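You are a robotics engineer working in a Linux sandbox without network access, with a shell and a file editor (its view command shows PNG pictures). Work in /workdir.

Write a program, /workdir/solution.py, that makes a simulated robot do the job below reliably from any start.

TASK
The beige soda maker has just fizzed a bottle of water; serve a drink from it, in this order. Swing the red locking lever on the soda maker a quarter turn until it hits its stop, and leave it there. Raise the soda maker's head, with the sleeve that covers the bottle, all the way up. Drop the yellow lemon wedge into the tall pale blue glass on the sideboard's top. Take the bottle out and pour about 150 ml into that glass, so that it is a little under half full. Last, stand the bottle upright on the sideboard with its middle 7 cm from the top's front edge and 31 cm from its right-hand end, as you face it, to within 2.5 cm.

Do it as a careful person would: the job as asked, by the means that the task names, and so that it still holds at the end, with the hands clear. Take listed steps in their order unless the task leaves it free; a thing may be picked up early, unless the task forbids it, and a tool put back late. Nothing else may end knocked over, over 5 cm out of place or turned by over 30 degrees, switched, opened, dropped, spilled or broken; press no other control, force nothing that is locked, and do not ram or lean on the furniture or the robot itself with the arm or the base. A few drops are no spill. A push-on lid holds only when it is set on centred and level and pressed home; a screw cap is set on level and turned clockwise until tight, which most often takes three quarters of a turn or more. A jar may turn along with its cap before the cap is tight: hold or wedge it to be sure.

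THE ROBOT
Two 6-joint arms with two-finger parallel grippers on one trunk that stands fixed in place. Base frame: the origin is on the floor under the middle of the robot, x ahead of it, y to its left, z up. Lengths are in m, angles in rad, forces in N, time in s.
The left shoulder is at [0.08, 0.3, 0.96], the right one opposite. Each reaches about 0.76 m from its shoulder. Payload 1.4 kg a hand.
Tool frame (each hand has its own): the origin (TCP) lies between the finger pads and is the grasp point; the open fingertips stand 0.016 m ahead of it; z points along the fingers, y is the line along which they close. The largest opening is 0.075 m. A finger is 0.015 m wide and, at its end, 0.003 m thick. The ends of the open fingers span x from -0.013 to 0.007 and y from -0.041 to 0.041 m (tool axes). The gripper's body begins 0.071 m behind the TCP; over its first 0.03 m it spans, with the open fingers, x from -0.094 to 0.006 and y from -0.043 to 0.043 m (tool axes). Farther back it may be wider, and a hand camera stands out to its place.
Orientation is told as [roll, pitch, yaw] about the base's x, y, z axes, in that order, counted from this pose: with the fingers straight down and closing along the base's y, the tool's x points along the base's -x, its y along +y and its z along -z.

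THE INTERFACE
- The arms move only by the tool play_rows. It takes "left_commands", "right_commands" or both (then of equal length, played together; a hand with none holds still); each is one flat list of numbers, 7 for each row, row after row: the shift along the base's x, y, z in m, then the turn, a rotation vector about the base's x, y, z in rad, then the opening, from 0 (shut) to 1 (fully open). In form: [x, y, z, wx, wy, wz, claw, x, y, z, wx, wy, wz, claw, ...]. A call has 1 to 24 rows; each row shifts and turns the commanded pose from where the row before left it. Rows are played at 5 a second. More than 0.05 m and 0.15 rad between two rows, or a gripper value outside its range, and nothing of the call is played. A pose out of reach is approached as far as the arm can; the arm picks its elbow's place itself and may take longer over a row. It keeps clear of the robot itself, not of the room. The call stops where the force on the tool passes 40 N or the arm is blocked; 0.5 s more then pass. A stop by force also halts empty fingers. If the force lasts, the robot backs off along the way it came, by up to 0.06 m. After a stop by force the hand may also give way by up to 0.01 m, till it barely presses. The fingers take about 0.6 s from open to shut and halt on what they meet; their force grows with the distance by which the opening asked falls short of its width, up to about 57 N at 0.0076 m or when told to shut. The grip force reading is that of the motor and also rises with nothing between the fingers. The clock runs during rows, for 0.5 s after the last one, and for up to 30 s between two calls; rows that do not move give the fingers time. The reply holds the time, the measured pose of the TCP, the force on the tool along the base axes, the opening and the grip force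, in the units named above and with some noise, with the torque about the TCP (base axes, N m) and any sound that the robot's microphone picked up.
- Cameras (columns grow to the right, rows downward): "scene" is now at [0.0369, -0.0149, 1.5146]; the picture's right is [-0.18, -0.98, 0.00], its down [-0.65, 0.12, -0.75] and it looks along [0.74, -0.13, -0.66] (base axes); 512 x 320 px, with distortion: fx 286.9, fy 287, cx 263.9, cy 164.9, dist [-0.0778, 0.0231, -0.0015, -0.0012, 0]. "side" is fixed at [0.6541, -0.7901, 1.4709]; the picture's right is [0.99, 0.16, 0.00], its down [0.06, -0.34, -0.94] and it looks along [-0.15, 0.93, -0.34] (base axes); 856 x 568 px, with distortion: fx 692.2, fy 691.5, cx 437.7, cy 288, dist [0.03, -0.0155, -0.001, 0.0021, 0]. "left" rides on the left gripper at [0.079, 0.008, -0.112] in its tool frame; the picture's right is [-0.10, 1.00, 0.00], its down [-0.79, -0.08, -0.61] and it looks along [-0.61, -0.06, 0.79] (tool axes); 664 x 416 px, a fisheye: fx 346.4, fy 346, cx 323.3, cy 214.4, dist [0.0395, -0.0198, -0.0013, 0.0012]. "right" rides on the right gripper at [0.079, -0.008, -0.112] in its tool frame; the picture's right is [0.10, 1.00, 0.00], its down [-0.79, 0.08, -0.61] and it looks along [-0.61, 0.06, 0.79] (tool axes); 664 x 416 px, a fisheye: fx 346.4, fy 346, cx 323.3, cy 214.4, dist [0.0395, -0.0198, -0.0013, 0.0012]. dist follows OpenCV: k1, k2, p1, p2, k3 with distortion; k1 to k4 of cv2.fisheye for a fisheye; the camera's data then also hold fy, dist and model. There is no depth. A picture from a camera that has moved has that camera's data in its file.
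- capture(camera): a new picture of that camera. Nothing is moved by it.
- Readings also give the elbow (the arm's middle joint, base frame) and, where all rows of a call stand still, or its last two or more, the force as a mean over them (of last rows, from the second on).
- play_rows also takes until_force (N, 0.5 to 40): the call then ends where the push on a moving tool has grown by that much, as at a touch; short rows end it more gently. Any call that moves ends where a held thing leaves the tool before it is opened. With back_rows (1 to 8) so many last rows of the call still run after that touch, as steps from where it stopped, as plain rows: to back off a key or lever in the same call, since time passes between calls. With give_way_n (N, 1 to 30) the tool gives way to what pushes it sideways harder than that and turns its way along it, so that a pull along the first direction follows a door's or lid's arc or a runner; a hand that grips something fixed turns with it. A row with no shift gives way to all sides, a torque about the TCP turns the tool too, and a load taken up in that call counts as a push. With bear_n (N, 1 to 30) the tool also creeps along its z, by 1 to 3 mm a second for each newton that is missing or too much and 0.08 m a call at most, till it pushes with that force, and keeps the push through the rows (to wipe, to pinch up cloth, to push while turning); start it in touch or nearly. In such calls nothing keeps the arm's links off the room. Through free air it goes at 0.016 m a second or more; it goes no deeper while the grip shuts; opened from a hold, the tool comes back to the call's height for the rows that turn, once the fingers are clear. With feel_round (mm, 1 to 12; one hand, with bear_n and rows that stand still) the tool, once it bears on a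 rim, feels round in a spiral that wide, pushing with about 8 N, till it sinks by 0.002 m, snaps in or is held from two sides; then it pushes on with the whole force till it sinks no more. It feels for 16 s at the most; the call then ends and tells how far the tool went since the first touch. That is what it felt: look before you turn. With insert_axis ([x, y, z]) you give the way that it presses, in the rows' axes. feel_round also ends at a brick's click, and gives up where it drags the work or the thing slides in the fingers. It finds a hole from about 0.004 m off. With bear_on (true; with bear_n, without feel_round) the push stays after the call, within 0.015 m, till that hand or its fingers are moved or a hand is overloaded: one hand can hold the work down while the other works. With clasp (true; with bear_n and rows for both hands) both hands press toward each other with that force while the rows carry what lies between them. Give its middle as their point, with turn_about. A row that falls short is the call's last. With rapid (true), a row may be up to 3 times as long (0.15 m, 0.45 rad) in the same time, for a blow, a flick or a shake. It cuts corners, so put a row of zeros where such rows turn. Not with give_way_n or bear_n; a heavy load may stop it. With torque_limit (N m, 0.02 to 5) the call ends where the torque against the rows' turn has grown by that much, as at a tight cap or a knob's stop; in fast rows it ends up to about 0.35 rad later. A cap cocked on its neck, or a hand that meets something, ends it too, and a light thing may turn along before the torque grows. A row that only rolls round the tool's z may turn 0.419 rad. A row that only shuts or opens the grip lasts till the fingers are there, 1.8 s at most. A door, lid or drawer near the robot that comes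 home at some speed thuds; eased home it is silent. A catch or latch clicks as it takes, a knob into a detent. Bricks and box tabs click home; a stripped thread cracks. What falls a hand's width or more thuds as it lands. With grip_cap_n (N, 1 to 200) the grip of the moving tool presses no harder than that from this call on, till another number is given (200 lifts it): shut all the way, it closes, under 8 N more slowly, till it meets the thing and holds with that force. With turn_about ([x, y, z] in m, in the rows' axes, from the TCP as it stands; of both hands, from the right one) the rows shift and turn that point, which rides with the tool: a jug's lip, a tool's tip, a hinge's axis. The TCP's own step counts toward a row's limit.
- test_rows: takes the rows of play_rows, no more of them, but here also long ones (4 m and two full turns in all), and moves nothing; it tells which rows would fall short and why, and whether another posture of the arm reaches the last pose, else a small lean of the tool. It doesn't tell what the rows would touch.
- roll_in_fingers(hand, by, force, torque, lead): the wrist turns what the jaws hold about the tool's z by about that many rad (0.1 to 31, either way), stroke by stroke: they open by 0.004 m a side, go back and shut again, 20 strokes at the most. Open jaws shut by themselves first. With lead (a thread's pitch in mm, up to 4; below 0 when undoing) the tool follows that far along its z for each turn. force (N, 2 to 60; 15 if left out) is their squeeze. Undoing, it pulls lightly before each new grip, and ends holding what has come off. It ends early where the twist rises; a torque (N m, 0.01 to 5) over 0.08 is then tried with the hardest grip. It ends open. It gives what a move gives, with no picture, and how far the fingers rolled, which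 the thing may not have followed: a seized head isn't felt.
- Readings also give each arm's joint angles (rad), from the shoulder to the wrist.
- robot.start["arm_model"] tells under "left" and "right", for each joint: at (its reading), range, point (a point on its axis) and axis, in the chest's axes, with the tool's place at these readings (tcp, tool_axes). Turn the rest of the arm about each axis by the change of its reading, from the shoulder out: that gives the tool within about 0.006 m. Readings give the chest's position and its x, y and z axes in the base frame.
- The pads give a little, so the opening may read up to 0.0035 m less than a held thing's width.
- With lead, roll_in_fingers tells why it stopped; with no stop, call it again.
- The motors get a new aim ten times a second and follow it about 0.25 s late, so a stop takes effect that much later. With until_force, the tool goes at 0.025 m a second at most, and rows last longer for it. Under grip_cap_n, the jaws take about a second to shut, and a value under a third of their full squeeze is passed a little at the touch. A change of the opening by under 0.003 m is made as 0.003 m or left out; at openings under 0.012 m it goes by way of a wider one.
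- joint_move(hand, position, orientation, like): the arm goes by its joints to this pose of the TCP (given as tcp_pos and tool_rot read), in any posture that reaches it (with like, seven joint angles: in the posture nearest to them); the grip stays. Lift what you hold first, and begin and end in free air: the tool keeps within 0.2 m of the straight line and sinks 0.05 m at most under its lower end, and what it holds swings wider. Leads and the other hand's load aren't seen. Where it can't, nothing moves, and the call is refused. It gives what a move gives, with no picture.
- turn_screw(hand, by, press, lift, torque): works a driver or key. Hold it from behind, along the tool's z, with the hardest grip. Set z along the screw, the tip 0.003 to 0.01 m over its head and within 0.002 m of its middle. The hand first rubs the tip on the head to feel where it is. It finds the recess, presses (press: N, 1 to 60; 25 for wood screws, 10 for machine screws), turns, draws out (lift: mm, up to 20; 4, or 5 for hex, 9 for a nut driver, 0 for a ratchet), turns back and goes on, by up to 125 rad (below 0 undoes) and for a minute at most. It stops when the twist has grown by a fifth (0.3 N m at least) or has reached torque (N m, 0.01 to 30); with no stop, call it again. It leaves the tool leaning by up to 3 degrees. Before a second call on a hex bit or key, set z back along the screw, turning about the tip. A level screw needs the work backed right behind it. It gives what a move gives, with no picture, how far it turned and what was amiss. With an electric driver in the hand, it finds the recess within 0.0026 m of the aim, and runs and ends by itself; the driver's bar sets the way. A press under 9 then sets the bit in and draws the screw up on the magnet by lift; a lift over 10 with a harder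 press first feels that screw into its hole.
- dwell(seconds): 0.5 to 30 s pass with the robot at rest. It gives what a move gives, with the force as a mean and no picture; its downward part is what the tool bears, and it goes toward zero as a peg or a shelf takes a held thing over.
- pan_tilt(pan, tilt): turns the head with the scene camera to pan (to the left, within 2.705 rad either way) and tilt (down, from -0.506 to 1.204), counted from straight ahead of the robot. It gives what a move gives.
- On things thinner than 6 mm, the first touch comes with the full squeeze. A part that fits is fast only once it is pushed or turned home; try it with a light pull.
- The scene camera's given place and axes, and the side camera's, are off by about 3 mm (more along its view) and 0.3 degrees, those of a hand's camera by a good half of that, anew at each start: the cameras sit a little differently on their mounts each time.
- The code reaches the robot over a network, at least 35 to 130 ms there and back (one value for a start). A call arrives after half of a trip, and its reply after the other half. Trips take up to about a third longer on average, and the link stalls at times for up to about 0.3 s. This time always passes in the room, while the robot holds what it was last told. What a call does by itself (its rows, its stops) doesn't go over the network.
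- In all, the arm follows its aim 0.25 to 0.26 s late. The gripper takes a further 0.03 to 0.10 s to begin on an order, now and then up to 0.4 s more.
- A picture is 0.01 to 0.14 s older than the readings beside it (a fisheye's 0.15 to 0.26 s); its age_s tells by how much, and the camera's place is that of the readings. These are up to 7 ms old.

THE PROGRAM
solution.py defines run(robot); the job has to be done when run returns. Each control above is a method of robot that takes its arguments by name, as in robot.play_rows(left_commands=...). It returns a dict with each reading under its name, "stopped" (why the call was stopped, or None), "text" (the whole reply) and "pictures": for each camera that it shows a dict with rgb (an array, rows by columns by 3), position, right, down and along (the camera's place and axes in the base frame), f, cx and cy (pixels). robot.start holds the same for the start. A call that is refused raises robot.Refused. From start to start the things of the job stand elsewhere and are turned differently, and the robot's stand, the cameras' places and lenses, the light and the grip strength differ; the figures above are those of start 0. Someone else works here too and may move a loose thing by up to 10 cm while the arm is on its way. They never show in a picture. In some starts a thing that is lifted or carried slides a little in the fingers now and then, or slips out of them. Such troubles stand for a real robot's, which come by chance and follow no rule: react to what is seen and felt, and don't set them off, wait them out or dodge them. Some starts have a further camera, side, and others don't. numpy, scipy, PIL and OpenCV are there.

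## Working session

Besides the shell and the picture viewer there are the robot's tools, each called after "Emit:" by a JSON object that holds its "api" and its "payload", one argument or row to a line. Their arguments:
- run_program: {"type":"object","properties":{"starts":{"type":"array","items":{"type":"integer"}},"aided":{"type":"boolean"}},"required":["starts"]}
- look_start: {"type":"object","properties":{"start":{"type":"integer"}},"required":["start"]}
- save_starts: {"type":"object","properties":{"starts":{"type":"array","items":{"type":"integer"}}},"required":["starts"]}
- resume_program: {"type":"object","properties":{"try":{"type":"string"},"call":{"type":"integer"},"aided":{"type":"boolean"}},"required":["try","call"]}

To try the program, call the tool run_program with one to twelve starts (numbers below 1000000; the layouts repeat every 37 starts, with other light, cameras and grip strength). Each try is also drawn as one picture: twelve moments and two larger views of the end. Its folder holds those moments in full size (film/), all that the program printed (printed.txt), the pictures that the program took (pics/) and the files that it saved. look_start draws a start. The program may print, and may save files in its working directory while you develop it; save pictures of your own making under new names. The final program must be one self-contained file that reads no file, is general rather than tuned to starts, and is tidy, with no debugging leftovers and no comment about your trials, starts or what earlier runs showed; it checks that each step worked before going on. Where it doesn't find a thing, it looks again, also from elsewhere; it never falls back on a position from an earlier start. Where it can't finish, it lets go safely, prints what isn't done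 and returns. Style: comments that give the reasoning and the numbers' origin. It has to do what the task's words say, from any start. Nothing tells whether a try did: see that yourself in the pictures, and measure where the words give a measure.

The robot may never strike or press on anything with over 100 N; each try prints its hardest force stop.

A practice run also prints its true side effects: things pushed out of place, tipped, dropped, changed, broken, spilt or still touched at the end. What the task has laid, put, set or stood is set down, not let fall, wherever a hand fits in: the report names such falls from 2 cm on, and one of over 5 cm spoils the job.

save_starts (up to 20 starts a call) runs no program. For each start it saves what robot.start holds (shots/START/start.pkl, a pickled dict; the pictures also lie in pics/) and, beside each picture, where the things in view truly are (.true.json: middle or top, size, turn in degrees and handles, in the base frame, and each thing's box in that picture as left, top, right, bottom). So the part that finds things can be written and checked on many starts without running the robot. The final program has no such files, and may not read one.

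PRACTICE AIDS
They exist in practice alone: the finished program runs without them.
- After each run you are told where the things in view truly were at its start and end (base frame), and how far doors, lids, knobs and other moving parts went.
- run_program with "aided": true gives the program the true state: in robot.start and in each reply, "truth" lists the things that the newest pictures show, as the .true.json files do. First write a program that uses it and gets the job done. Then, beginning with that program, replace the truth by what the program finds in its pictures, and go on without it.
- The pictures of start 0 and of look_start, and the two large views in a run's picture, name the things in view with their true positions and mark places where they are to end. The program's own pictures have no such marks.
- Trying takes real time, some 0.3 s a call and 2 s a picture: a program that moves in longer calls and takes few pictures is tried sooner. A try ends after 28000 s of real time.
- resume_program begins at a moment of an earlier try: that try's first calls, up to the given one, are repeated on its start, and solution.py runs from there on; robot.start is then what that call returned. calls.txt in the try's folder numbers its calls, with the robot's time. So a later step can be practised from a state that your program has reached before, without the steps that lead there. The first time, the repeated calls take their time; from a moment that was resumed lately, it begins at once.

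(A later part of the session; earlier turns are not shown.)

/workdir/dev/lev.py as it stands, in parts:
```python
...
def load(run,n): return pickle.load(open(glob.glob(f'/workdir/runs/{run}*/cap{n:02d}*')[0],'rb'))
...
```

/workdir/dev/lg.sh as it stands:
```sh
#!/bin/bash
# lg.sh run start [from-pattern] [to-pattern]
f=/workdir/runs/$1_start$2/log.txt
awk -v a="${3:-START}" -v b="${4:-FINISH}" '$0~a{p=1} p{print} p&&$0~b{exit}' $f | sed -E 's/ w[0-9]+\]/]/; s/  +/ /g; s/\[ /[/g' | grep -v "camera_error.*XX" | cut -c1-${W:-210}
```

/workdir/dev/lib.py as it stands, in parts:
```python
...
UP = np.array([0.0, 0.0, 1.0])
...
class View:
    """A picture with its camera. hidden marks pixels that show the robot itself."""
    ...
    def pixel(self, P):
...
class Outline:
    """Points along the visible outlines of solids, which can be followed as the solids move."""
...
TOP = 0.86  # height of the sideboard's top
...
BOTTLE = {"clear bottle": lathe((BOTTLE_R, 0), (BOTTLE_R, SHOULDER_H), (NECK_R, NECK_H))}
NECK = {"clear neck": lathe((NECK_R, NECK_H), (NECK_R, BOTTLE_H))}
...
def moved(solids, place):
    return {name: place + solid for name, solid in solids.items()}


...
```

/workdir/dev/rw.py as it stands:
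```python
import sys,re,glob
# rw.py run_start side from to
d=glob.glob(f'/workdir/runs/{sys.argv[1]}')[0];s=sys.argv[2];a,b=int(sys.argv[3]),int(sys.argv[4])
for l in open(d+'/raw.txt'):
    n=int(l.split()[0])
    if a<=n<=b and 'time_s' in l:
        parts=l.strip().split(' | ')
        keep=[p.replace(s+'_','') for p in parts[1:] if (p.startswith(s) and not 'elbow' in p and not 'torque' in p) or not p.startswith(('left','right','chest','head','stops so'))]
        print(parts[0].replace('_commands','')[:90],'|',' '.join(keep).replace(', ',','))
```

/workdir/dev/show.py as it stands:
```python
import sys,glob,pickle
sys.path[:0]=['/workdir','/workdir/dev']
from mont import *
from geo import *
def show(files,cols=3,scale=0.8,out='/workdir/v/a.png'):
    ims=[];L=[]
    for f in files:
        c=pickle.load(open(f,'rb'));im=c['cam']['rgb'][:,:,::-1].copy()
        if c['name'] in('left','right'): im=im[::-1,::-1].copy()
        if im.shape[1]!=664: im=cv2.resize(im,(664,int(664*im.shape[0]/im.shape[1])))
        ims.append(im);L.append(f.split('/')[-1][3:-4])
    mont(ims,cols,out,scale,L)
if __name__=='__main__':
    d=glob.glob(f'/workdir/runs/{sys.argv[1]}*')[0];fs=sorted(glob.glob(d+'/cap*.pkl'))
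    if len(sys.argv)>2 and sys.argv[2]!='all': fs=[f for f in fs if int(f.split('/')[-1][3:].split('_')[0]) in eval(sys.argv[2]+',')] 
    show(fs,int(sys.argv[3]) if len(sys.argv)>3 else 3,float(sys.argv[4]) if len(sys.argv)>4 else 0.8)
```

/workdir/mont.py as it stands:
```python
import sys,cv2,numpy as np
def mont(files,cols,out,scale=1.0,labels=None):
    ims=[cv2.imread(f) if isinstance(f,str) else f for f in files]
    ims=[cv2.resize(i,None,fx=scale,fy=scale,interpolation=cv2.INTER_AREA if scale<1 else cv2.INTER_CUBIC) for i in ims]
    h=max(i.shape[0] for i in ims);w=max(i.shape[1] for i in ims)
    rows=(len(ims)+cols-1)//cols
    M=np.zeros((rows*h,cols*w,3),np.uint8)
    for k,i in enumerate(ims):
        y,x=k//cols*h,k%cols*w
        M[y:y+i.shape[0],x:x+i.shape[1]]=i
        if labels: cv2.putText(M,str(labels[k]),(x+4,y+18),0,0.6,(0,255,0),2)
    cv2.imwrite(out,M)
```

View /workdir/v/a.png

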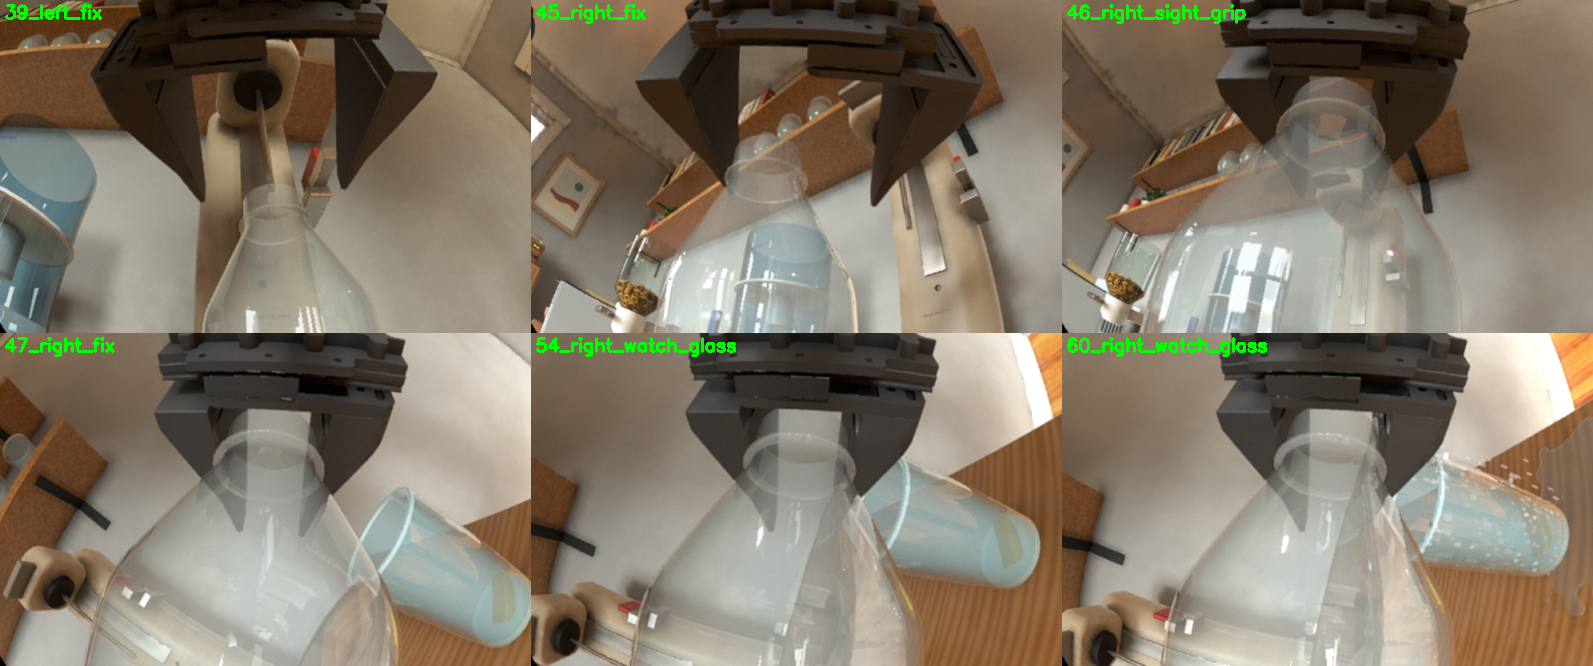

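```bash
cd /workdir && for s in 3 21 34 28 5 17 12; do grep FINISH runs/044_start$s/log.txt | cut -c1-200; done; ls runs/044_start27 | grep -E "cap4[0-4]"; cat dev/crop.py dev/rec.py; grep -h "find_again" runs/04[0-4]*/log.txt | sed -E 's/.*find_again (\[[^]]*\]|None).*bottle (\[[^]]*\]).*/\1 \2/' | head -70
```

```text
[179 260s w1230] FINISH lever 90 pivot [703  78] lift 135 wedge [536 -91 876] glass [531 -95 925] bottle [515  70 975]
[131 177s w1008] FINISH lever 90 pivot [659 -80] lift 135 wedge [431   2 876] glass [435  14 925] bottle [480 168 975]
[137 205s w1002] FINISH lever 90 pivot [654 -71] lift 135 wedge [443 -51 876] glass [441 -49 925] bottle [479 172 975]
[221 277s w1410] FINISH lever 90 pivot [704  42] lift 135 wedge [ 634 -105  876] glass [ 631 -101  925] bottle [532  15 975]
[196 236s w1456] FINISH lever 90 pivot [703   1] lift 135 wedge [553 -93 876] glass [ 546 -105  925] bottle [522 126 975]
[149 186s w1071] FINISH lever 90 pivot [704 -77] lift 135 wedge [ 670 -221  876] glass [ 674 -216  925] bottle [522  18 975]
[148 202s w1110] FINISH lever 90 pivot [ 681 -100] lift 135 wedge [ 592 -186  876] glass [ 595 -182  925] bottle [555  25 975]
cap400_scene_look_for.pkl
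cap401_side_look_for.pkl
cap402_scene_.pkl
cap40_scene_look_for.pkl
cap41_scene_.pkl
cap42_scene_look_for.pkl
cap43_scene_look_for.pkl
cap44_right_fix.pkl
import sys,glob,pickle
sys.path[:0]=['/workdir','/workdir/dev']
from mont import *
import cv2,numpy as np
# crop.py "run:n,n,n" ... -- x0 y0 x1 y1 cols scale   (in the flipped picture)
k=sys.argv.index('--');x0,y0,x1,y1,cols=map(int,sys.argv[k+1:k+6]);sc=float(sys.argv[k+6]);ims=[];L=[]
for a in sys.argv[1:k]:
    d,ns=a.split(':')
    for n in eval(ns+','):
        f=glob.glob(f'/workdir/runs/{d}/cap{n:02d}_*.pkl')[0];c=pickle.load(open(f,'rb'));im=c['cam']['rgb'][:,:,::-1]
        if c['name'] in('left','right'): im=im[::-1,::-1]
        ims.append(cv2.resize(np.ascontiguousarray(im[y0:y1,x0:x1]),None,fx=sc,fy=sc,interpolation=cv2.INTER_CUBIC));L.append(f'{d[9:]}:{n}')
mont(ims,cols,'/workdir/v/a.png',1,L)
# development only: logs calls and keeps pictures with the truth
import pickle,time,sys,glob,os
import numpy as np
np.set_printoptions(precision=4,suppress=True,linewidth=200)
def key(r): return (round(r.get('time_s',0),1),tuple(r['left_tcp_pos']),tuple(r['right_tcp_pos']))
class Rec:
    def __init__(s,robot):
        s._r=robot;s.t0=time.time();s.start=robot.start;s.Refused=robot.Refused;s.n=0;s.calls=0;s.f=open('log.txt','w');s.last=dict(robot.start);s.tag=''
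        s.T={};s.take(robot.start.get('truth',[]));s.raw=open('raw.txt','w');s.snap=None;s.states=open('states.pkl','wb')
    def take(s,L):
        for t in L:
            if t.get('centre',[0,0,0])[2]<1.45: s.T[t['name']]=t
    def say(s,*a): print(f"[{s.calls} {s.last.get('time_s',0):.0f}s w{time.time()-s.t0:.0f}]",*a,file=s.f,flush=True)
    def restored(s):
        if 'left_tcp_pos' not in s.start: return None
        k=key(s.start);out=None
        for f in sorted(glob.glob('/workdir/runs/*/states.pkl')):
            with open(f,'rb') as h:
                try:
                    while 1:
                        kk,st=pickle.load(h)
                        if -0.1<k[0]-kk[0]<1.5 and np.abs(np.array(kk[1:])-k[1:]).max()<0.0012: out=st
                except Exception: pass
        return out
    def __getattr__(s,name):
        f=getattr(s._r,name)
        def call(**kw):
            r=f(**kw);s.calls+=1;s.last.update(r)
            s.take(r.get('truth',[]))
            if s.snap and 'left_tcp_pos' in r: pickle.dump((key(r),s.snap()),s.states);s.states.flush()
            print(s.calls,name,{k:(len(v)//7 if k.endswith('commands') else v) for k,v in kw.items()},r['text'].replace('\n',' | '),file=s.raw,flush=True)
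            extra=[l for l in r['text'].split('\n') if not l.startswith(('left_','right_','chest','head','time_s','left joints','right joints','stops so far','taken'))]
            if extra and name!='test_rows': s.say('   !!',extra)
            if name=='capture':
                c=kw['camera'];s.n+=1
                pickle.dump({'cam':r['pictures'][c],'read':{k:v for k,v in s.last.items() if k not in('pictures','truth')},'T':dict(s.T),'name':c,'tag':s.tag,'call':s.calls},open(f'cap{s.n:02d}_{c}_{s.tag}.pkl','wb'))
            return r
        return call
[563 -25 860] [556 -30 975]
[585  21 860] [575  24 975]
[ 432 -325  860] [ 431 -325  975]
[ 411 -320  860] [ 409 -320  975]
[520  71 860] [513  68 975]
None [ 400 1144   40]
None [ 400 1144   40]
None [ 400 1144   40]
None [ 400 1144   40]
None [ 400 1144   40]
[716 399 860] [ 400 1144   40]
None [ 400 1144   40]
None [ 400 1144   40]
None [ 400 1144   40]
None [ 400 1144   40]
None [ 400 1144   40]
None [ 400 1144   40]
None [ 400 1144   40]
None [ 400 1144   40]
None [ 400 1144   40]
[677 240 860] [ 400 1144   40]
None [ 400 1144   40]
None [ 400 1144   40]
None [ 400 1144   40]
None [ 400 1144   40]
None [ 400 1144   40]
[719 400 860] [ 400 1144   40]
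None [ 400 1144   40]
None [ 400 1144   40]
None [ 400 1144   40]
[717 382 860] [ 400 1144   40]
None [ 400 1144   40]
[714 397 860] [ 400 1144   40]
None [ 400 1144   40]
None [ 400 1144   40]
[682 282 860] [ 400 1144   40]
None [ 400 1144   40]
None [ 400 1144   40]
[633 342 860] [ 400 1144   40]
[718 399 860] [ 400 1144   40]
None [ 400 1144   40]
[716 398 860] [ 400 1144   40]
None [ 400 1144   40]
[633 355 860] [ 400 1144   40]
None [ 400 1144   40]
[719 402 860] [ 400 1144   40]
None [ 400 1144   40]
[718 399 860] [ 400 1144   40]
None [ 400 1144   40]
None [ 400 1144   40]
[674 320 860] [ 400 1144   40]
[674 323 860] [ 400 1144   40]
[709 378 860] [ 400 1144   40]
None [ 400 1144   40]
[690 369 860] [ 400 1144   40]
[721 402 860] [ 400 1144   40]
None [ 400 1144   40]
[716 398 860] [ 400 1144   40]
None [ 400 1144   40]
[634 355 860] [ 400 1144   40]
[591 325 860] [ 400 1144   40]
[628 356 860] [ 400 1144   40]
None [ 400 1144   40]
[620 352 860] [ 400 1144   40]
[720 402 860] [ 400 1144   40]
[623 357 860] [ 400 1144   40]
[722 401 860] [ 400 1144   40]
[633 354 860] [ 400 1144   40]
None [ 400 1144   40]
[621 353 860] [ 400 1144   40]
```

```bash
cd /workdir && cat > dev/t_fb.py <<'E'
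import sys,glob,pickle
sys.path[:0]=['/workdir','/workdir/dev']
from lib import *
from mont import *
ims=[];L=[]
for f in sys.argv[1:]:
    c=pickle.load(open(glob.glob(f)[0],'rb'));v=View(c['cam']);T=c['T']['soda bottle'];print({k:T[k] for k in T if k not in('box',)})
    foot=np.r_[T['centre'][:2],TOP]
    im=cv2.resize(v.rgb[:,:,::-1].copy(),None,fx=4,fy=4,interpolation=cv2.INTER_CUBIC)
    o=Outline(v,moved({**BOTTLE,**NECK},foot),4.0)
    for u,w in o.pixels: cv2.circle(im,(int(u*4+2),int(w*4+2)),1,(0,255,0),-1)
    u,w=(v.pixel(foot+0.1*UP)*4).astype(int)
    ims.append(im[max(w-260,0):max(w-260,0)+520,max(u-260,0):max(u-260,0)+520]);L.append(f[-20:])
mont(ims,3,'/workdir/v/a.png',1,L)
E
python3 dev/t_fb.py "runs/044_start27/cap43*"; W=200 bash dev/lg.sh 044 5 "BEGIN put_bottle" | grep -v camera_error | head -40
```

```text
{'name': 'soda bottle', 'centre': [0.58, 0.191, 0.978], 'size': [0.08, 0.08, 0.23], 'yaw': 177.0, 'tilt': 11, 'foot_top_z': [0.857, 1.1]}
[161 191s] BEGIN put_bottle_in_place
[161 191s] plan_stand r c0.07 room 27 spare 78 p [522 115 1080] az 42 pitch 7 wyaw -0 roll -0 gap 0.075 
[164 193s] learn r cap 63 moved [6 -1 -7] total [5 4 -7] [0.1 2.5 -0.1] at [532 114 1110]
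[165 193s] sight_grip mouth [0 0 1] swivel 1.0 gap 0.0345 tilt 20
[167 197s] trim miss [-1 0 4] [0.8 -0. 0.6] lead [-1 -1 11]
[168 197s] learn r cap 65 moved [0 0 3] total [5 4 -4] [0.3 2.2 0.2] at [522 115 1097]
[170 202s] set_gap 0.075 -> 0.0745 F 0.1 miss [0 1 -1]
[173 208s] find_again None | lever 90 pivot [703 1] lift 135 wedge [553 -93 876] glass [546 -105 925] bottle [591 176 975]
[173 208s] find_again [600 177 860] | lever 90 pivot [703 1] lift 135 wedge [553 -93 876] glass [546 -105 925] bottle [591 176 975]
[173 208s] END put_bottle_in_place | lever 90 pivot [703 1] lift 135 wedge [553 -93 876] glass [546 -105 925] bottle [591 176 975]
[173 208s] BEGIN put_bottle_in_place
[173 208s] plan_take l c0.29 room 15 spare 54 p [593 179 1080] az -13 pitch 8 wyaw -0 roll -0 gap 0.075 
[175 211s] learn l cap 67 moved [0 -10 5] total [20 -2 -15] [3.1 3.9 3. ] at [515 187 1084]
[177 215s] trim miss [-1 -1 -2] [0.4 -0.1 -0.3] lead [0 0 3]
[178 215s] learn l cap 68 moved [1 0 -3] total [21 -3 -18] [3.1 4. 2.7] at [566 187 1078]
[182 219s] trim miss [1 -2 0] [0.1 -0.1 -0.8] lead [-1 1 1]
[183 221s] set_gap 0.000 -> 0.0351 F 56.0 miss [2 1 -3]
[184 223s] plan_stand l c0.08 room 27 spare 51 p [521 124 1080] az -21 pitch 8 wyaw -0 roll -0 gap 0.075 
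[188 225s] sight_grip mouth [-1 2 0] swivel 0.2 gap 0.0351 tilt 3
[189 227s] trim miss [-1 -3 4] [-0.4 -1.1 -0.7] lead [-1 1 1]
[192 231s] set_gap 0.075 -> 0.0751 F 0.0 miss [-1 -2 -3]
[195 236s] find_again [530 127 860] | lever 90 pivot [703 1] lift 135 wedge [553 -93 876] glass [546 -105 925] bottle [522 126 975]
[195 236s] END put_bottle_in_place | lever 90 pivot [703 1] lift 135 wedge [553 -93 876] glass [546 -105 925] bottle [522 126 975]
[196 236s] bottle_holds 238.91812130550394
[196 236s] FINISH lever 90 pivot [703 1] lift 135 wedge [553 -93 876] glass [546 -105 925] bottle [522 126 975]
```

View /workdir/v/a.png

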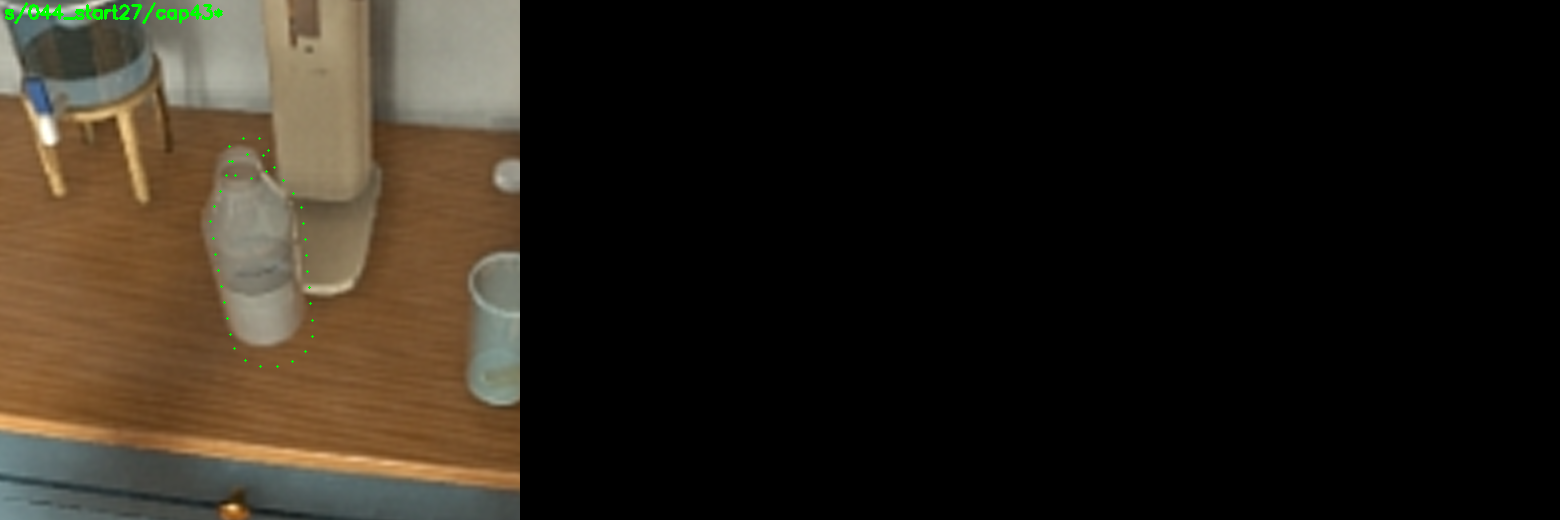

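```bash
cd /workdir && for s in 5 12; do echo == $s; W=150 bash dev/lg.sh 044 $s "BEGIN pour_drink" | grep -E "sight_grip|tilt_to|BEGIN|plan_|TROUBLE|find_again|!!" | awk '{print}' | cut -c1-150 | grep -v "tilt_to 8[0-9]" ; done; echo; grep -h "sight_grip" runs/04[0-4]*/log.txt | grep -v "mouth \[0 0 0\] swivel 0.0 gap 0.030" | sed -E 's/.*sight_grip //' | wc -l
```

```text
== 5
[67 121s] BEGIN pour_drink
[67 121s] plan_take r c0.28 room 15 spare 65 p [654 57 1094] az 31 pitch 8 wyaw -0 roll -0 gap 0.075 
[76 136s] plan_pour r c0.06 room 42 spare 48 p [504 4 1110] az 21 pitch 8 wyaw -19 roll -3 gap 0.035 hand=-1
[78 137s] sight_grip mouth [0 0 1] swivel 1.0 gap 0.0357 tilt 2
[80 140s] tilt_to 30.0 miss [-1 1 4] [0.5 -1.5 0.2] bottle 30
[81 140s] tilt_to 55.0 miss [-1 0 4] [0.2 -1.4 -0.3] bottle 55
[82 141s] tilt_to 71.1 miss [3 -2 9] [0.3 -2.5 -0.7] bottle 64
[84 141s] sight_grip mouth [0 0 1] swivel 1.0 gap 0.0345 tilt 64
[85 143s] tilt_to 78.1 miss [3 0 13] [1.2 -3.5 0. ] bottle 70
[104 155s] tilt_to 90.3 miss [-3 1 0] [-0.4 0.1 0.1] bottle 83
[106 156s] tilt_to 91.0 miss [-3 1 -1] [-0.6 0.2 0.2] bottle 84
[108 157s] tilt_to 91.1 miss [-2 0 0] [-0.4 -0.1 0.3] bottle 84
[110 158s] tilt_to 91.1 miss [-2 1 0] [-0.5 -0. 0.2] bottle 83
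[112 159s] tilt_to 91.1 miss [-1 0 0] [-0.4 -0.2 0.2] bottle 84
[117 163s] tilt_to 90.8 miss [-1 -1 0] [-0.5 0.2 -0.1] bottle 83
[119 164s] tilt_to 91.5 miss [-1 1 0] [-0.8 0.1 0.1] bottle 84
[121 165s] tilt_to 92.2 miss [-2 1 -1] [-0.5 0.2 0.2] bottle 84
[123 166s] tilt_to 92.9 miss [-2 1 0] [-0.4 0.1 0.4] bottle 85
[125 167s] tilt_to 93.1 miss [-2 1 0] [-0.2 0.1 0.5] bottle 85
[127 168s] tilt_to 93.1 miss [-2 1 0] [-0.4 -0. 0.1] bottle 85
[129 170s] tilt_to 93.1 miss [-2 0 -1] [-0.6 0.2 0.1] bottle 85
[134 173s] tilt_to 92.8 miss [-1 -1 -1] [-0.8 0.3 -0.2] bottle 85
[136 174s] tilt_to 93.5 miss [-2 0 -4] [-1.1 0.3 -0. ] bottle 87
[138 176s] tilt_to 94.2 miss [-3 0 -4] [-1.2 0.6 0.1] bottle 87
[140 177s] tilt_to 94.9 miss [-3 0 -5] [-1.2 0.6 0.1] bottle 88
[142 178s] tilt_to 95.1 miss [-3 0 -6] [-1.5 0.6 0.1] bottle 88
[144 179s] tilt_to 95.7 miss [-3 0 -7] [-1.5 1.1 0.2] bottle 89
[146 180s] tilt_to 96.3 miss [-3 0 -7] [-1.6 1. 0.3] bottle 90
[148 181s] tilt_to 96.9 miss [-3 -1 -8] [-1.9 1.1 0.2] bottle 90
[150 182s] tilt_to 96.9 miss [-4 0 -8] [-2. 1.1 0.3] bottle 90
[152 184s] tilt_to 96.9 miss [-3 -1 -10] [-2.4 1.2 -0.3] bottle 91
[158 188s] tilt_to 55.0 miss [-5 2 0] [0.4 0.6 0.4] bottle 56
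[159 189s] tilt_to 30.0 miss [-4 1 1] [1.2 0.9 -0.1] bottle 39
[161 191s] tilt_to 0.0 miss [-4 1 0] [1.6 1.4 0.1] bottle 22
[161 191s] BEGIN put_bottle_in_place
[161 191s] plan_stand r c0.07 room 27 spare 78 p [522 115 1080] az 42 pitch 7 wyaw -0 roll -0 gap 0.075 
[165 193s] sight_grip mouth [0 0 1] swivel 1.0 gap 0.0345 tilt 20
[173 208s] find_again None | lever 90 pivot [703 1] lift 135 wedge [553 -93 876] glass [546 -105 925] bottle [591 176 975]
[173 208s] find_again [600 177 860] | lever 90 pivot [703 1] lift 135 wedge [553 -93 876] glass [546 -105 925] bottle [591 176 975]
[173 208s] BEGIN put_bottle_in_place
[173 208s] plan_take l c0.29 room 15 spare 54 p [593 179 1080] az -13 pitch 8 wyaw -0 roll -0 gap 0.075 
[184 223s] plan_stand l c0.08 room 27 spare 51 p [521 124 1080] az -21 pitch 8 wyaw -0 roll -0 gap 0.075 
[188 225s] sight_grip mouth [-1 2 0] swivel 0.2 gap 0.0351 tilt 3
[195 236s] find_again [530 127 860] | lever 90 pivot [703 1] lift 135 wedge [553 -93 876] glass [546 -105 925] bottle [522 126 975]
== 12
[65 119s] BEGIN pour_drink
[65 119s] plan_take r c0.41 room 13 spare 52 p [684 -27 1094] az 24 pitch 8 wyaw 0 roll 0 gap 0.075 
[75 135s] plan_pour r c0.14 room 31 spare 55 p [548 -75 1110] az 22 pitch 8 wyaw -4 roll -1 gap 0.035 hand=-1
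[77 136s] sight_grip mouth [-1 0 1] swivel 7.5 gap 0.0349 tilt 3
[79 138s] tilt_to 30.0 miss [3 2 13] [0.6 -2.8 -0.2] bottle 31
[80 139s] tilt_to 55.0 miss [4 1 10] [0. -2.6 -0. ] bottle 57
[81 140s] tilt_to 71.5 miss [5 0 10] [-0.4 -2.5 -0.3] bottle 73
[83 140s] sight_grip mouth [3 -1 0] swivel 6.9 gap 0.0347 tilt 73
[84 141s] tilt_to 78.5 miss [4 1 10] [0.1 -2.6 0.1] bottle 78
[100 150s] tilt_to 90.0 miss [-2 -1 -5] [-1.4 0.2 -0.2] bottle 90
[102 151s] tilt_to 90.6 miss [-2 -1 -5] [-1.6 0.2 -0.4] bottle 90
[104 152s] tilt_to 91.2 miss [-2 -2 -6] [-1.9 0.1 -0.2] bottle 91
[106 153s] tilt_to 91.2 miss [-2 -2 -8] [-2.1 0.6 -0.5] bottle 91
[112 157s] tilt_to 55.0 miss [-2 1 2] [0.2 -0.1 -0.3] bottle 53
[113 158s] tilt_to 30.0 miss [-2 -1 2] [0.4 0. -0.4] bottle 28
[115 160s] tilt_to 0.0 miss [-2 2 7] [1.3 -0.3 -0.2] bottle 4
[115 160s] BEGIN put_bottle_in_place
[115 160s] plan_stand r c0.08 room 25 spare 96 p [553 29 1084] az 34 pitch 1 wyaw -0 roll -0 gap 0.075 
[119 162s] sight_grip mouth [3 -1 0] swivel 6.9 gap 0.0347 tilt 3
[126 174s] find_again [588 35 860] | lever 90 pivot [681 -100] lift 135 wedge [592 -186 876] glass [595 -182 925] bottle [581 34 975]
[126 174s] BEGIN put_bottle_in_place
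[126 174s] plan_take r c0.13 room 78 spare 80 p [582 31 1080] az 32 pitch 8 wyaw -0 roll -0 gap 0.075 
[137 189s] plan_stand r c0.08 room 25 spare 82 p [555 28 1080] az 34 pitch 8 wyaw -0 roll -0 gap 0.075 
[140 190s] sight_grip mouth [-5 0 0] swivel 1.0 gap 0.0359 tilt 2
[147 202s] find_again [562 26 860] | lever 90 pivot [681 -100] lift 135 wedge [592 -186 876] glass [595 -182 925] bottle [555 25 975]

50
```

```bash
cd /workdir && ls runs | tr '\n' ' ' | cut -c1-3000; echo; ls runs/044_start5 | grep -v cap; grep -H "sight_grip" runs/*/log.txt | sed -E 's#runs/##; s#/log.txt:\[([0-9]+) [^]]*\] +sight_grip# \1#; s/  +/ /g; s/\[ /[/; s/mouth //; s/swivel/sw/; s/_start/\//' | awk '{printf "%s | ", $0; if (NR%3==0) print ""}'
```

```text
003_start0 004_start0 005_start23 006_start23 007_start23 008_start23 009_start23 010_start23 011_start23 012_start23 013_start23 014_start0 014_start23 015_start23 016_start23 017_start23 018_start23 019_start23 020_start23 021_start23 022_start23 023_start23 024_start23 025_start23 026_start23 027_start23 028_start23 029_start23 030_start23 031_start23 032_start23 033_start23 034_start23 035_start0 035_start1 035_start10 035_start14 035_start2 035_start23 036_start0 036_start1 036_start10 036_start11 036_start14 036_start2 036_start20 036_start23 037_start11 038_start11 038_start23 039_start0 039_start1 039_start13 039_start14 039_start23 039_start5 042_start10 042_start13 042_start14 042_start20 042_start26 042_start3 042_start33 042_start7 043_start11 043_start13 043_start18 043_start2 043_start26 043_start27 043_start3 043_start36 043_start9 044_start12 044_start17 044_start19 044_start21 044_start27 044_start28 044_start3 044_start34 044_start5 044_start8 

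calls.txt
film
film.png
log.txt
pics
printed.txt
raw.txt
solution.py
states.pkl
042/10 85 [-1 0 0] sw 0.7 gap 0.0351 tilt 2 | 042/10 91 [1 -1 0] sw 3.3 gap 0.0348 tilt 66 | 042/10 145 [0 1 0] sw 6.9 gap 0.0346 tilt 1 | 
042/14 85 [-2 2 0] sw 6.2 gap 0.0347 tilt 4 | 042/14 91 [-3 3 0] sw 6.8 gap 0.0347 tilt 71 | 042/14 131 [12 2 0] sw 6.0 gap 0.0344 tilt 1 | 
042/20 89 [1 -2 0] sw 3.5 gap 0.0352 tilt 2 | 042/20 95 [1 -2 0] sw 3.5 gap 0.0348 tilt 67 | 042/20 142 [6 -2 0] sw 9.4 gap 0.0344 tilt 11 | 
042/20 161 [-8 2 1] sw 1.3 gap 0.0348 tilt 2 | 042/26 294 [6 0 0] sw 2.8 gap 0.0345 tilt 1 | 042/26 300 [4 2 1] sw 5.3 gap 0.0345 tilt 70 | 
042/26 339 [4 2 1] sw 4.7 gap 0.0345 tilt 2 | 042/33 91 [0 0 0] sw 0.0 gap 0.0345 tilt 3 | 042/33 97 [-1 -2 0] sw -0.4 gap 0.0347 tilt 69 | 
042/33 137 [-2 -3 -1] sw 1.8 gap 0.0345 tilt 1 | 042/7 93 [0 0 0] sw 0.0 gap 0.0350 tilt 3 | 042/7 99 [0 0 0] sw 0.0 gap 0.0348 tilt 68 | 
042/7 143 [-3 -3 0] sw 6.2 gap 0.0348 tilt 4 | 044/12 77 [-1 0 1] sw 7.5 gap 0.0349 tilt 3 | 044/12 83 [3 -1 0] sw 6.9 gap 0.0347 tilt 73 | 
044/12 119 [3 -1 0] sw 6.9 gap 0.0347 tilt 3 | 044/12 140 [-5 0 0] sw 1.0 gap 0.0359 tilt 2 | 044/17 87 [0 0 0] sw 0.0 gap 0.0350 tilt 2 | 
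044/17 93 [3 2 0] sw 6.4 gap 0.0347 tilt 68 | 044/17 141 [0 1 1] sw 9.8 gap 0.0347 tilt 5 | 044/21 81 [0 0 1] sw -1.6 gap 0.0359 tilt 2 | 
044/21 87 [-2 0 -1] sw -1.0 gap 0.0355 tilt 71 | 044/21 122 [-3 -1 0] sw 0.3 gap 0.0350 tilt 3 | 044/27 118 [0 0 0] sw 0.0 gap 0.0308 tilt 6 | 
044/27 124 [0 0 0] sw 0.0 gap 0.0304 tilt 68 | 044/27 263 [0 0 0] sw 0.0 gap 0.0296 tilt 20 | 044/27 269 [0 0 0] sw 0.0 gap 0.0296 tilt 74 | 
044/27 455 [0 0 0] sw 0.0 gap 0.0292 tilt 22 | 044/27 461 [0 0 0] sw 0.0 gap 0.0292 tilt 77 | 044/27 622 [0 0 0] sw 0.0 gap 0.0292 tilt 18 | 
044/27 640 [0 0 0] sw 0.0 gap 0.0292 tilt 19 | 044/27 646 [0 0 0] sw 0.0 gap 0.0292 tilt 76 | 044/27 843 [0 0 0] sw 0.0 gap 0.0292 tilt 21 | 
044/28 147 [-1 -1 0] sw 2.7 gap 0.0347 tilt 2 | 044/28 153 [5 1 0] sw 6.6 gap 0.0347 tilt 67 | 044/28 212 [5 3 0] sw 9.9 gap 0.0347 tilt 6 | 
044/3 127 [0 0 0] sw 0.0 gap 0.0346 tilt 3 | 044/3 133 [7 -1 0] sw -0.6 gap 0.0347 tilt 70 | 044/3 171 [2 -2 0] sw 5.4 gap 0.0346 tilt 3 | 
044/34 93 [1 -1 -2] sw 2.7 gap 0.0351 tilt 0 | 044/34 99 [1 -1 -2] sw 2.7 gap 0.0351 tilt 73 | 044/34 128 [-1 -1 -1] sw 1.9 gap 0.0350 tilt 3 | 
044/5 78 [0 0 1] sw 1.0 gap 0.0357 tilt 2 | 044/5 84 [0 0 1] sw 1.0 gap 0.0345 tilt 64 | 044/5 165 [0 0 1] sw 1.0 gap 0.0345 tilt 20 | 
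044/5 188 [-1 2 0] sw 0.2 gap 0.0351 tilt 3 | 
```

```bash
cd /workdir && cat > dev/t_g0.py <<'E'
import sys,glob,pickle
sys.path[:0]=['/workdir','/workdir/dev']
from show import *
fs=[]
for a in sys.argv[1:]:
    r,call=a.split(':')
    for f in glob.glob(f'/workdir/runs/{r}/cap*sight_grip*'):
        if pickle.load(open(f,'rb'))['call']==int(call): fs.append(f)
show(fs,3,0.8)
E
python3 dev/t_g0.py 044_start5:78 044_start5:84 044_start5:165 044_start12:77 044_start12:119 044_start28:212 044_start17:141 042_start20:142 042_start14:131
```

```text
(no output)
```

View /workdir/v/a.png

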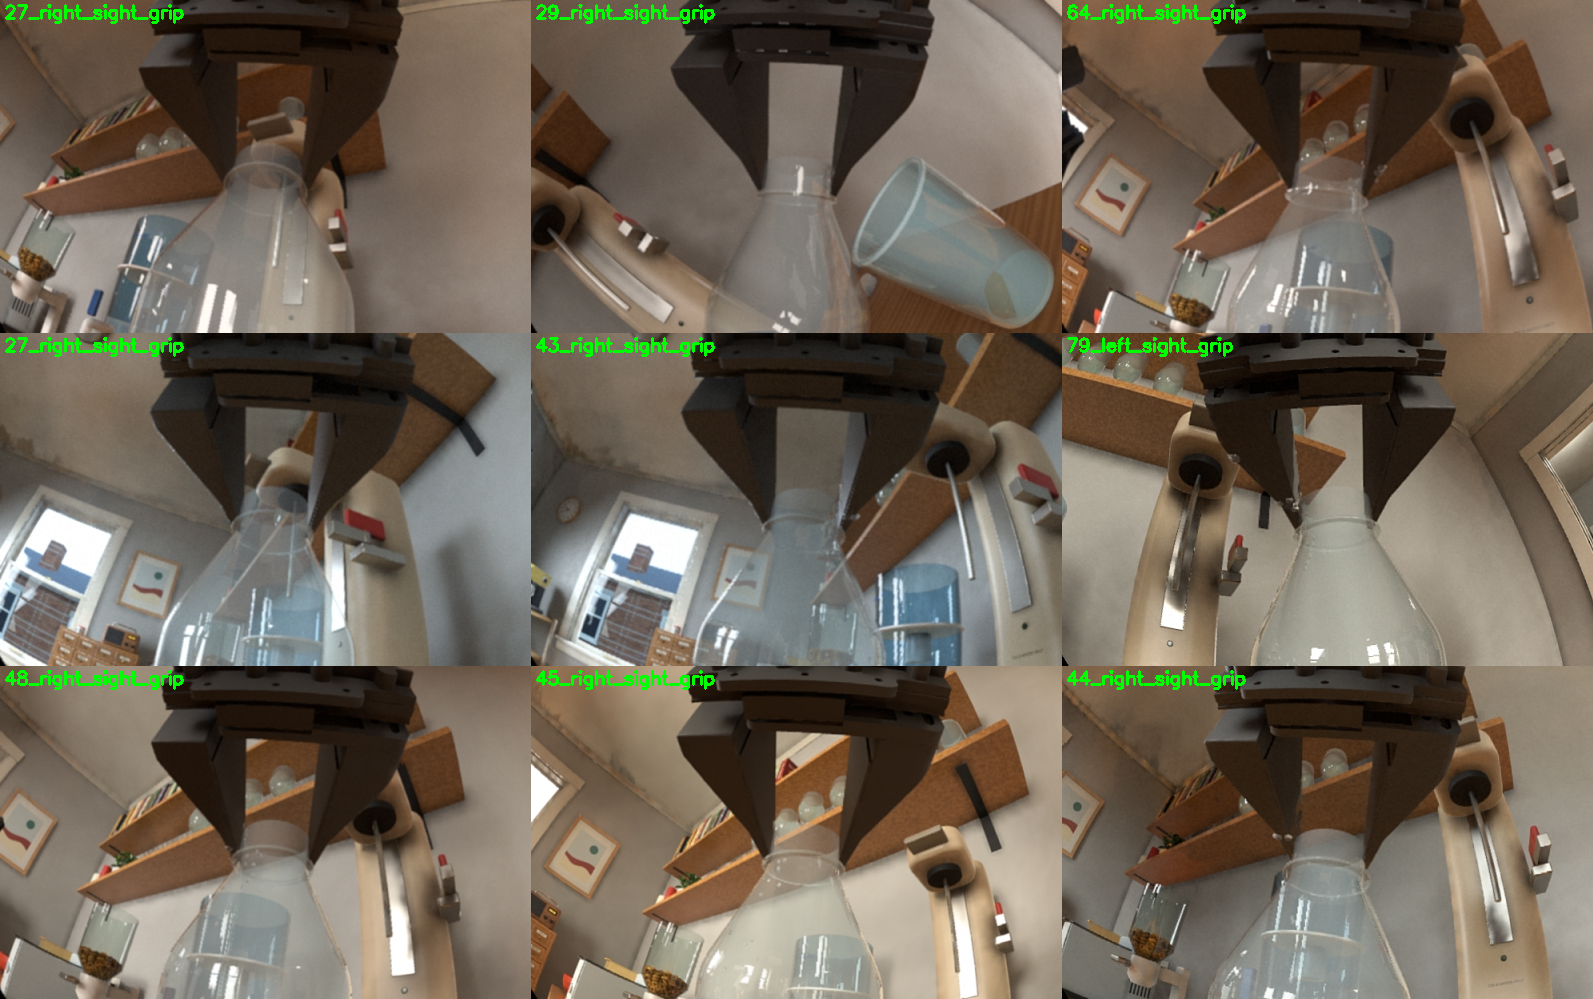

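```bash
cd /workdir && W=190 bash dev/lg.sh 044 12 "BEGIN put_bottle" "END put" ; python3 dev/rw.py 044_start12 right 117 124 | cut -c1-200; cat dev/devlib.py | head -60; sed -n 1,40p dev/t_held3.py
```

```text
[115 160s] BEGIN put_bottle_in_place
[115 160s] plan_stand r c0.08 room 25 spare 96 p [553 29 1084] az 34 pitch 1 wyaw -0 roll -0 gap 0.075 
[118 162s] camera_error score 0.75 n 369 shift [-4 11 4] turn [-1.1 1.4 0.7]
[118 162s] learn r cap 42 moved [-3 14 1] total [-17 4 25] [4.1 -1.2 -1.7] at [551 41 1115]
[119 162s] sight_grip mouth [3 -1 0] swivel 6.9 gap 0.0347 tilt 3
[120 164s] trim miss [-3 2 4] [1.3 -0.3 0.1] lead [4 -1 8]
[121 164s] camera_error score 0.73 n 359 shift [0 0 0] turn [0.1 -0.6 0. ]
[121 164s] learn r cap 44 moved [-1 0 1] total [-18 4 26] [4.2 -1.8 -1.5] at [555 27 1099]
[123 168s] set_gap 0.075 -> 0.0745 F 0.1 miss [-3 1 -1]
[126 174s] find_again [588 35 860] | lever 90 pivot [681 -100] lift 135 wedge [592 -186 876] glass [595 -182 925] bottle [581 34 975]
[126 174s] END put_bottle_in_place | lever 90 pivot [681 -100] lift 135 wedge [592 -186 876] glass [595 -182 925] bottle [581 34 975]
117 joint_move {'hand': 'right', 'position': [0.5705718531324453, 0.043390038966274115, 1. | tcp_pos: [0.5663,0.0393,1.09] tool_rot: [-0.593,-1.452,1.227] force: [-2.8,-1.5,-2.5] finger_gap: 0.0347 gr
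120 joint_move {'hand': 'right', 'position': [0.5770497974148864, 0.02317125110589644, 1.1 | tcp_pos: [0.574,0.0214,1.0731] tool_rot: [-0.864,-1.485,1.473] force: [0.6,0.2,-1.5] finger_gap: 0.0347 gra
122 play_rows {'right': 6} time_s: 166.9 | tcp_pos: [0.5745,0.0212,1.0585] tool_rot: [-0.979,-1.496,1.588] force: [-1.1,-0.4,4.1] finger_gap: 0.0347 grasp_force: 57.1 joint angles: [0.546,0.436,0.0,1.
123 play_rows {'right': 3, 'grip_cap_n': 200} time_s: 168.3 | tcp_pos: [0.5746,0.022,1.0573] tool_rot: [-0.956,-1.501,1.565] force: [-1.6,0.0,3.2] mean force: [-1.32,-0.45,2.67] finger_gap: 0.0745 gra
124 play_rows {'right': 6} time_s: 170.1 | tcp_pos: [0.4931,-0.0326,1.0901] tool_rot: [-1.576,-1.494,2.184] force: [5.0,3.1,0.3] finger_gap: 0.0745 grasp_force: 0.1 joint angles: [0.536,0.049,0.0,2.12
import sys,pickle,os
sys.path[:0]=['/workdir','/workdir/dev']
from kin import *
from geo import frame
np.set_printoptions(precision=4,suppress=True,linewidth=200)
class Dev:
    def __init__(s,robot):
        s.r=robot;s.last=robot.start;s.log=open('log.txt','w');s.n=0
        s.T={t['name']:t for t in robot.start.get('truth',[])}
        s.cmd={h:s.pose(h) for h in SIDE};s.grip={h:min(1,s.last[h+'_finger_gap']/0.075) for h in SIDE}
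    def say(s,*a): print(*a,file=s.log,flush=True)
    def pose(s,h): return np.array(s.last[h+'_tcp_pos']),read_R(s.last[h+'_tool_rot'])
    def take(s,r):
        s.last={**s.last,**r}
        for t in r.get('truth',[]): s.T[t['name']]=t
        return r
    def rows(s,h,rows,**kw):
        for i in range(0,len(rows),24):
            r=s.take(s.r.play_rows(**{h+'_commands':[float(x) for row in rows[i:i+24] for x in row]},**kw))
            extra=[l for l in r['text'].split('\n') if not l.startswith(('left_','right_','chest','head','time_s','left joints','right joints'))]
            if extra or r['stopped']: s.say('   !!',r['stopped'],extra)
            if r['stopped']: break
        return r
    def go(s,h,p,R=None,g=None,step=0.03,turn=0.12,hold=0,tag='',**kw):
        p0,R0_=s.cmd[h];p=np.array(p,float)
        if R is None: R=R0_
        if g is not None: s.grip[h]=g
        w=rlog(R@R0_.T);d=p-p0
        n=max(1,int(np.ceil(max(np.linalg.norm(d)/step,np.linalg.norm(w)/turn))))
        r=s.rows(h,[[*(d/n),*(w/n),s.grip[h]]]*n+[[0]*6+[s.grip[h]]]*hold,**kw)
        s.cmd[h]=(p,R);pm,Rm=s.pose(h)
        s.say(f"{tag} t={r['time_s']} {h} to",p,'err mm',((pm-p)*1000).round(1),'deg',np.degrees(rlog(Rm@R.T)).round(1),'F',r[h+'_force'],'T',r[h+'_ft_torque'],'gap',r[h+'_finger_gap'],r[h+'_grasp_force'])
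        if r['stopped']: s.cmd[h]=(pm,Rm)
        return r
    def cap(s,c,tag=''):
        r=s.take(s.r.capture(camera=c));s.n+=1
        pickle.dump({'cam':r['pictures'][c],'read':{k:v for k,v in s.last.items() if k not in('pictures','truth')},'T':dict(s.T),'name':c,'tag':tag},open(f'cap{s.n:02d}_{c}_{tag}.pkl','wb'))
        return r['pictures'][c]
import sys;sys.path[:0]=['/workdir','/workdir/dev']
from offs import *
import re
D=[]
for s in ['039_start14','039_start0','039_start23','039_start5','039_start1']:
    d='/workdir/runs/'+s
    tot={int(m[1]):(np.array(m[2].split(),float)/1000,deg(np.array(m[3].split(),float))) for m in re.finditer(r'learn . cap (\d+) moved \[.*?\] total \[(.*?)\] \[(.*?)\]',open(d+'/log.txt').read())}
    m=re.search(r'find_glass \[(.*?)\] true \[(.*?)\]',open(d+'/log.txt').read());bias=(np.array(m[1].split(),float)-np.array(m[2].split(),float))*[1,1,0]/1000
    for f in sorted(glob.glob(d+'/cap*_left_*.pkl')+glob.glob(d+'/cap*_right_*.pkl')):
        c=pickle.load(open(f,'rb'));n=int(re.search(r'cap(\d+)',f)[1]);a=arm_of(c)
        if n not in tot or not 0.027<a.gap()<0.04 or c['tag']!='fix': continue
        p,R=a.read();p,R=p+tot[n][0]-bias,turn(tot[n][1])@R
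        D.append((s,n,a.look(),a.pose(),(np.array(c['T']['soda bottle']['centre'])-p)@R))
def test(name,SOL,spread):
    def held(pose,x):
        p,R=pose;B=R@turn(np.r_[0,x[3],x[4]])@aim(0,GRIP_PITCH).T
        return {k:p+R@(MOUTH+x[:3])+(s-BOTTLE_H*UP)@B.T for k,s in SOL.items()}
    E=[];S=[];X=[]
    for s,n,v,pose,loc in D:
        g=[np.array([dx,0,0,ty,0]) for dx in (0,0.006,0.012,0.018) for ty in (0,-0.08)]
        fit=max([settle(v,lambda x:held(pose,x),x,x*[1,0,0,0,0],np.array(spread),(5.0,3.0,1.8,1.1)) for x in g],key=lambda f:f.score);x=fit.x
        E.append(MOUTH+x[:3]+0.115*turn(np.r_[0,x[3],x[4]])@DOWNWARD-loc);S.append(fit.score);X.append(x)
    E=np.array(E)*1000;X=np.array(X);print(name,'mean',E.mean(0),'sd',E.std(0),'score',np.mean(S).round(3),min(S).__round__(2),'| z',(X[:,2]*1000).round(),'slide',(X[:,0]*1000).round())
ring=lambda r,h:{"clear ring":lathe((r,h-0.0005),(r,h+0.0005))}
neck={"clear neck":lathe((NECK_R,NECK_H),(NECK_R,BOTTLE_H))}
for sp in ([0.01,0.001,0.003,0.1,0.05],[0.01,0.001,0.001,0.05,0.03]):
    test('cone',BOTTLE,sp);test('cone+neck',{**BOTTLE,**neck},sp)
    for r,h in ((0.0195,0.213),(0.0195,0.214),(0.019,0.214),(0.02,0.2125)): test(f'ring {r} {h}',{**BOTTLE,**neck,**ring(r,h)},sp)
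```

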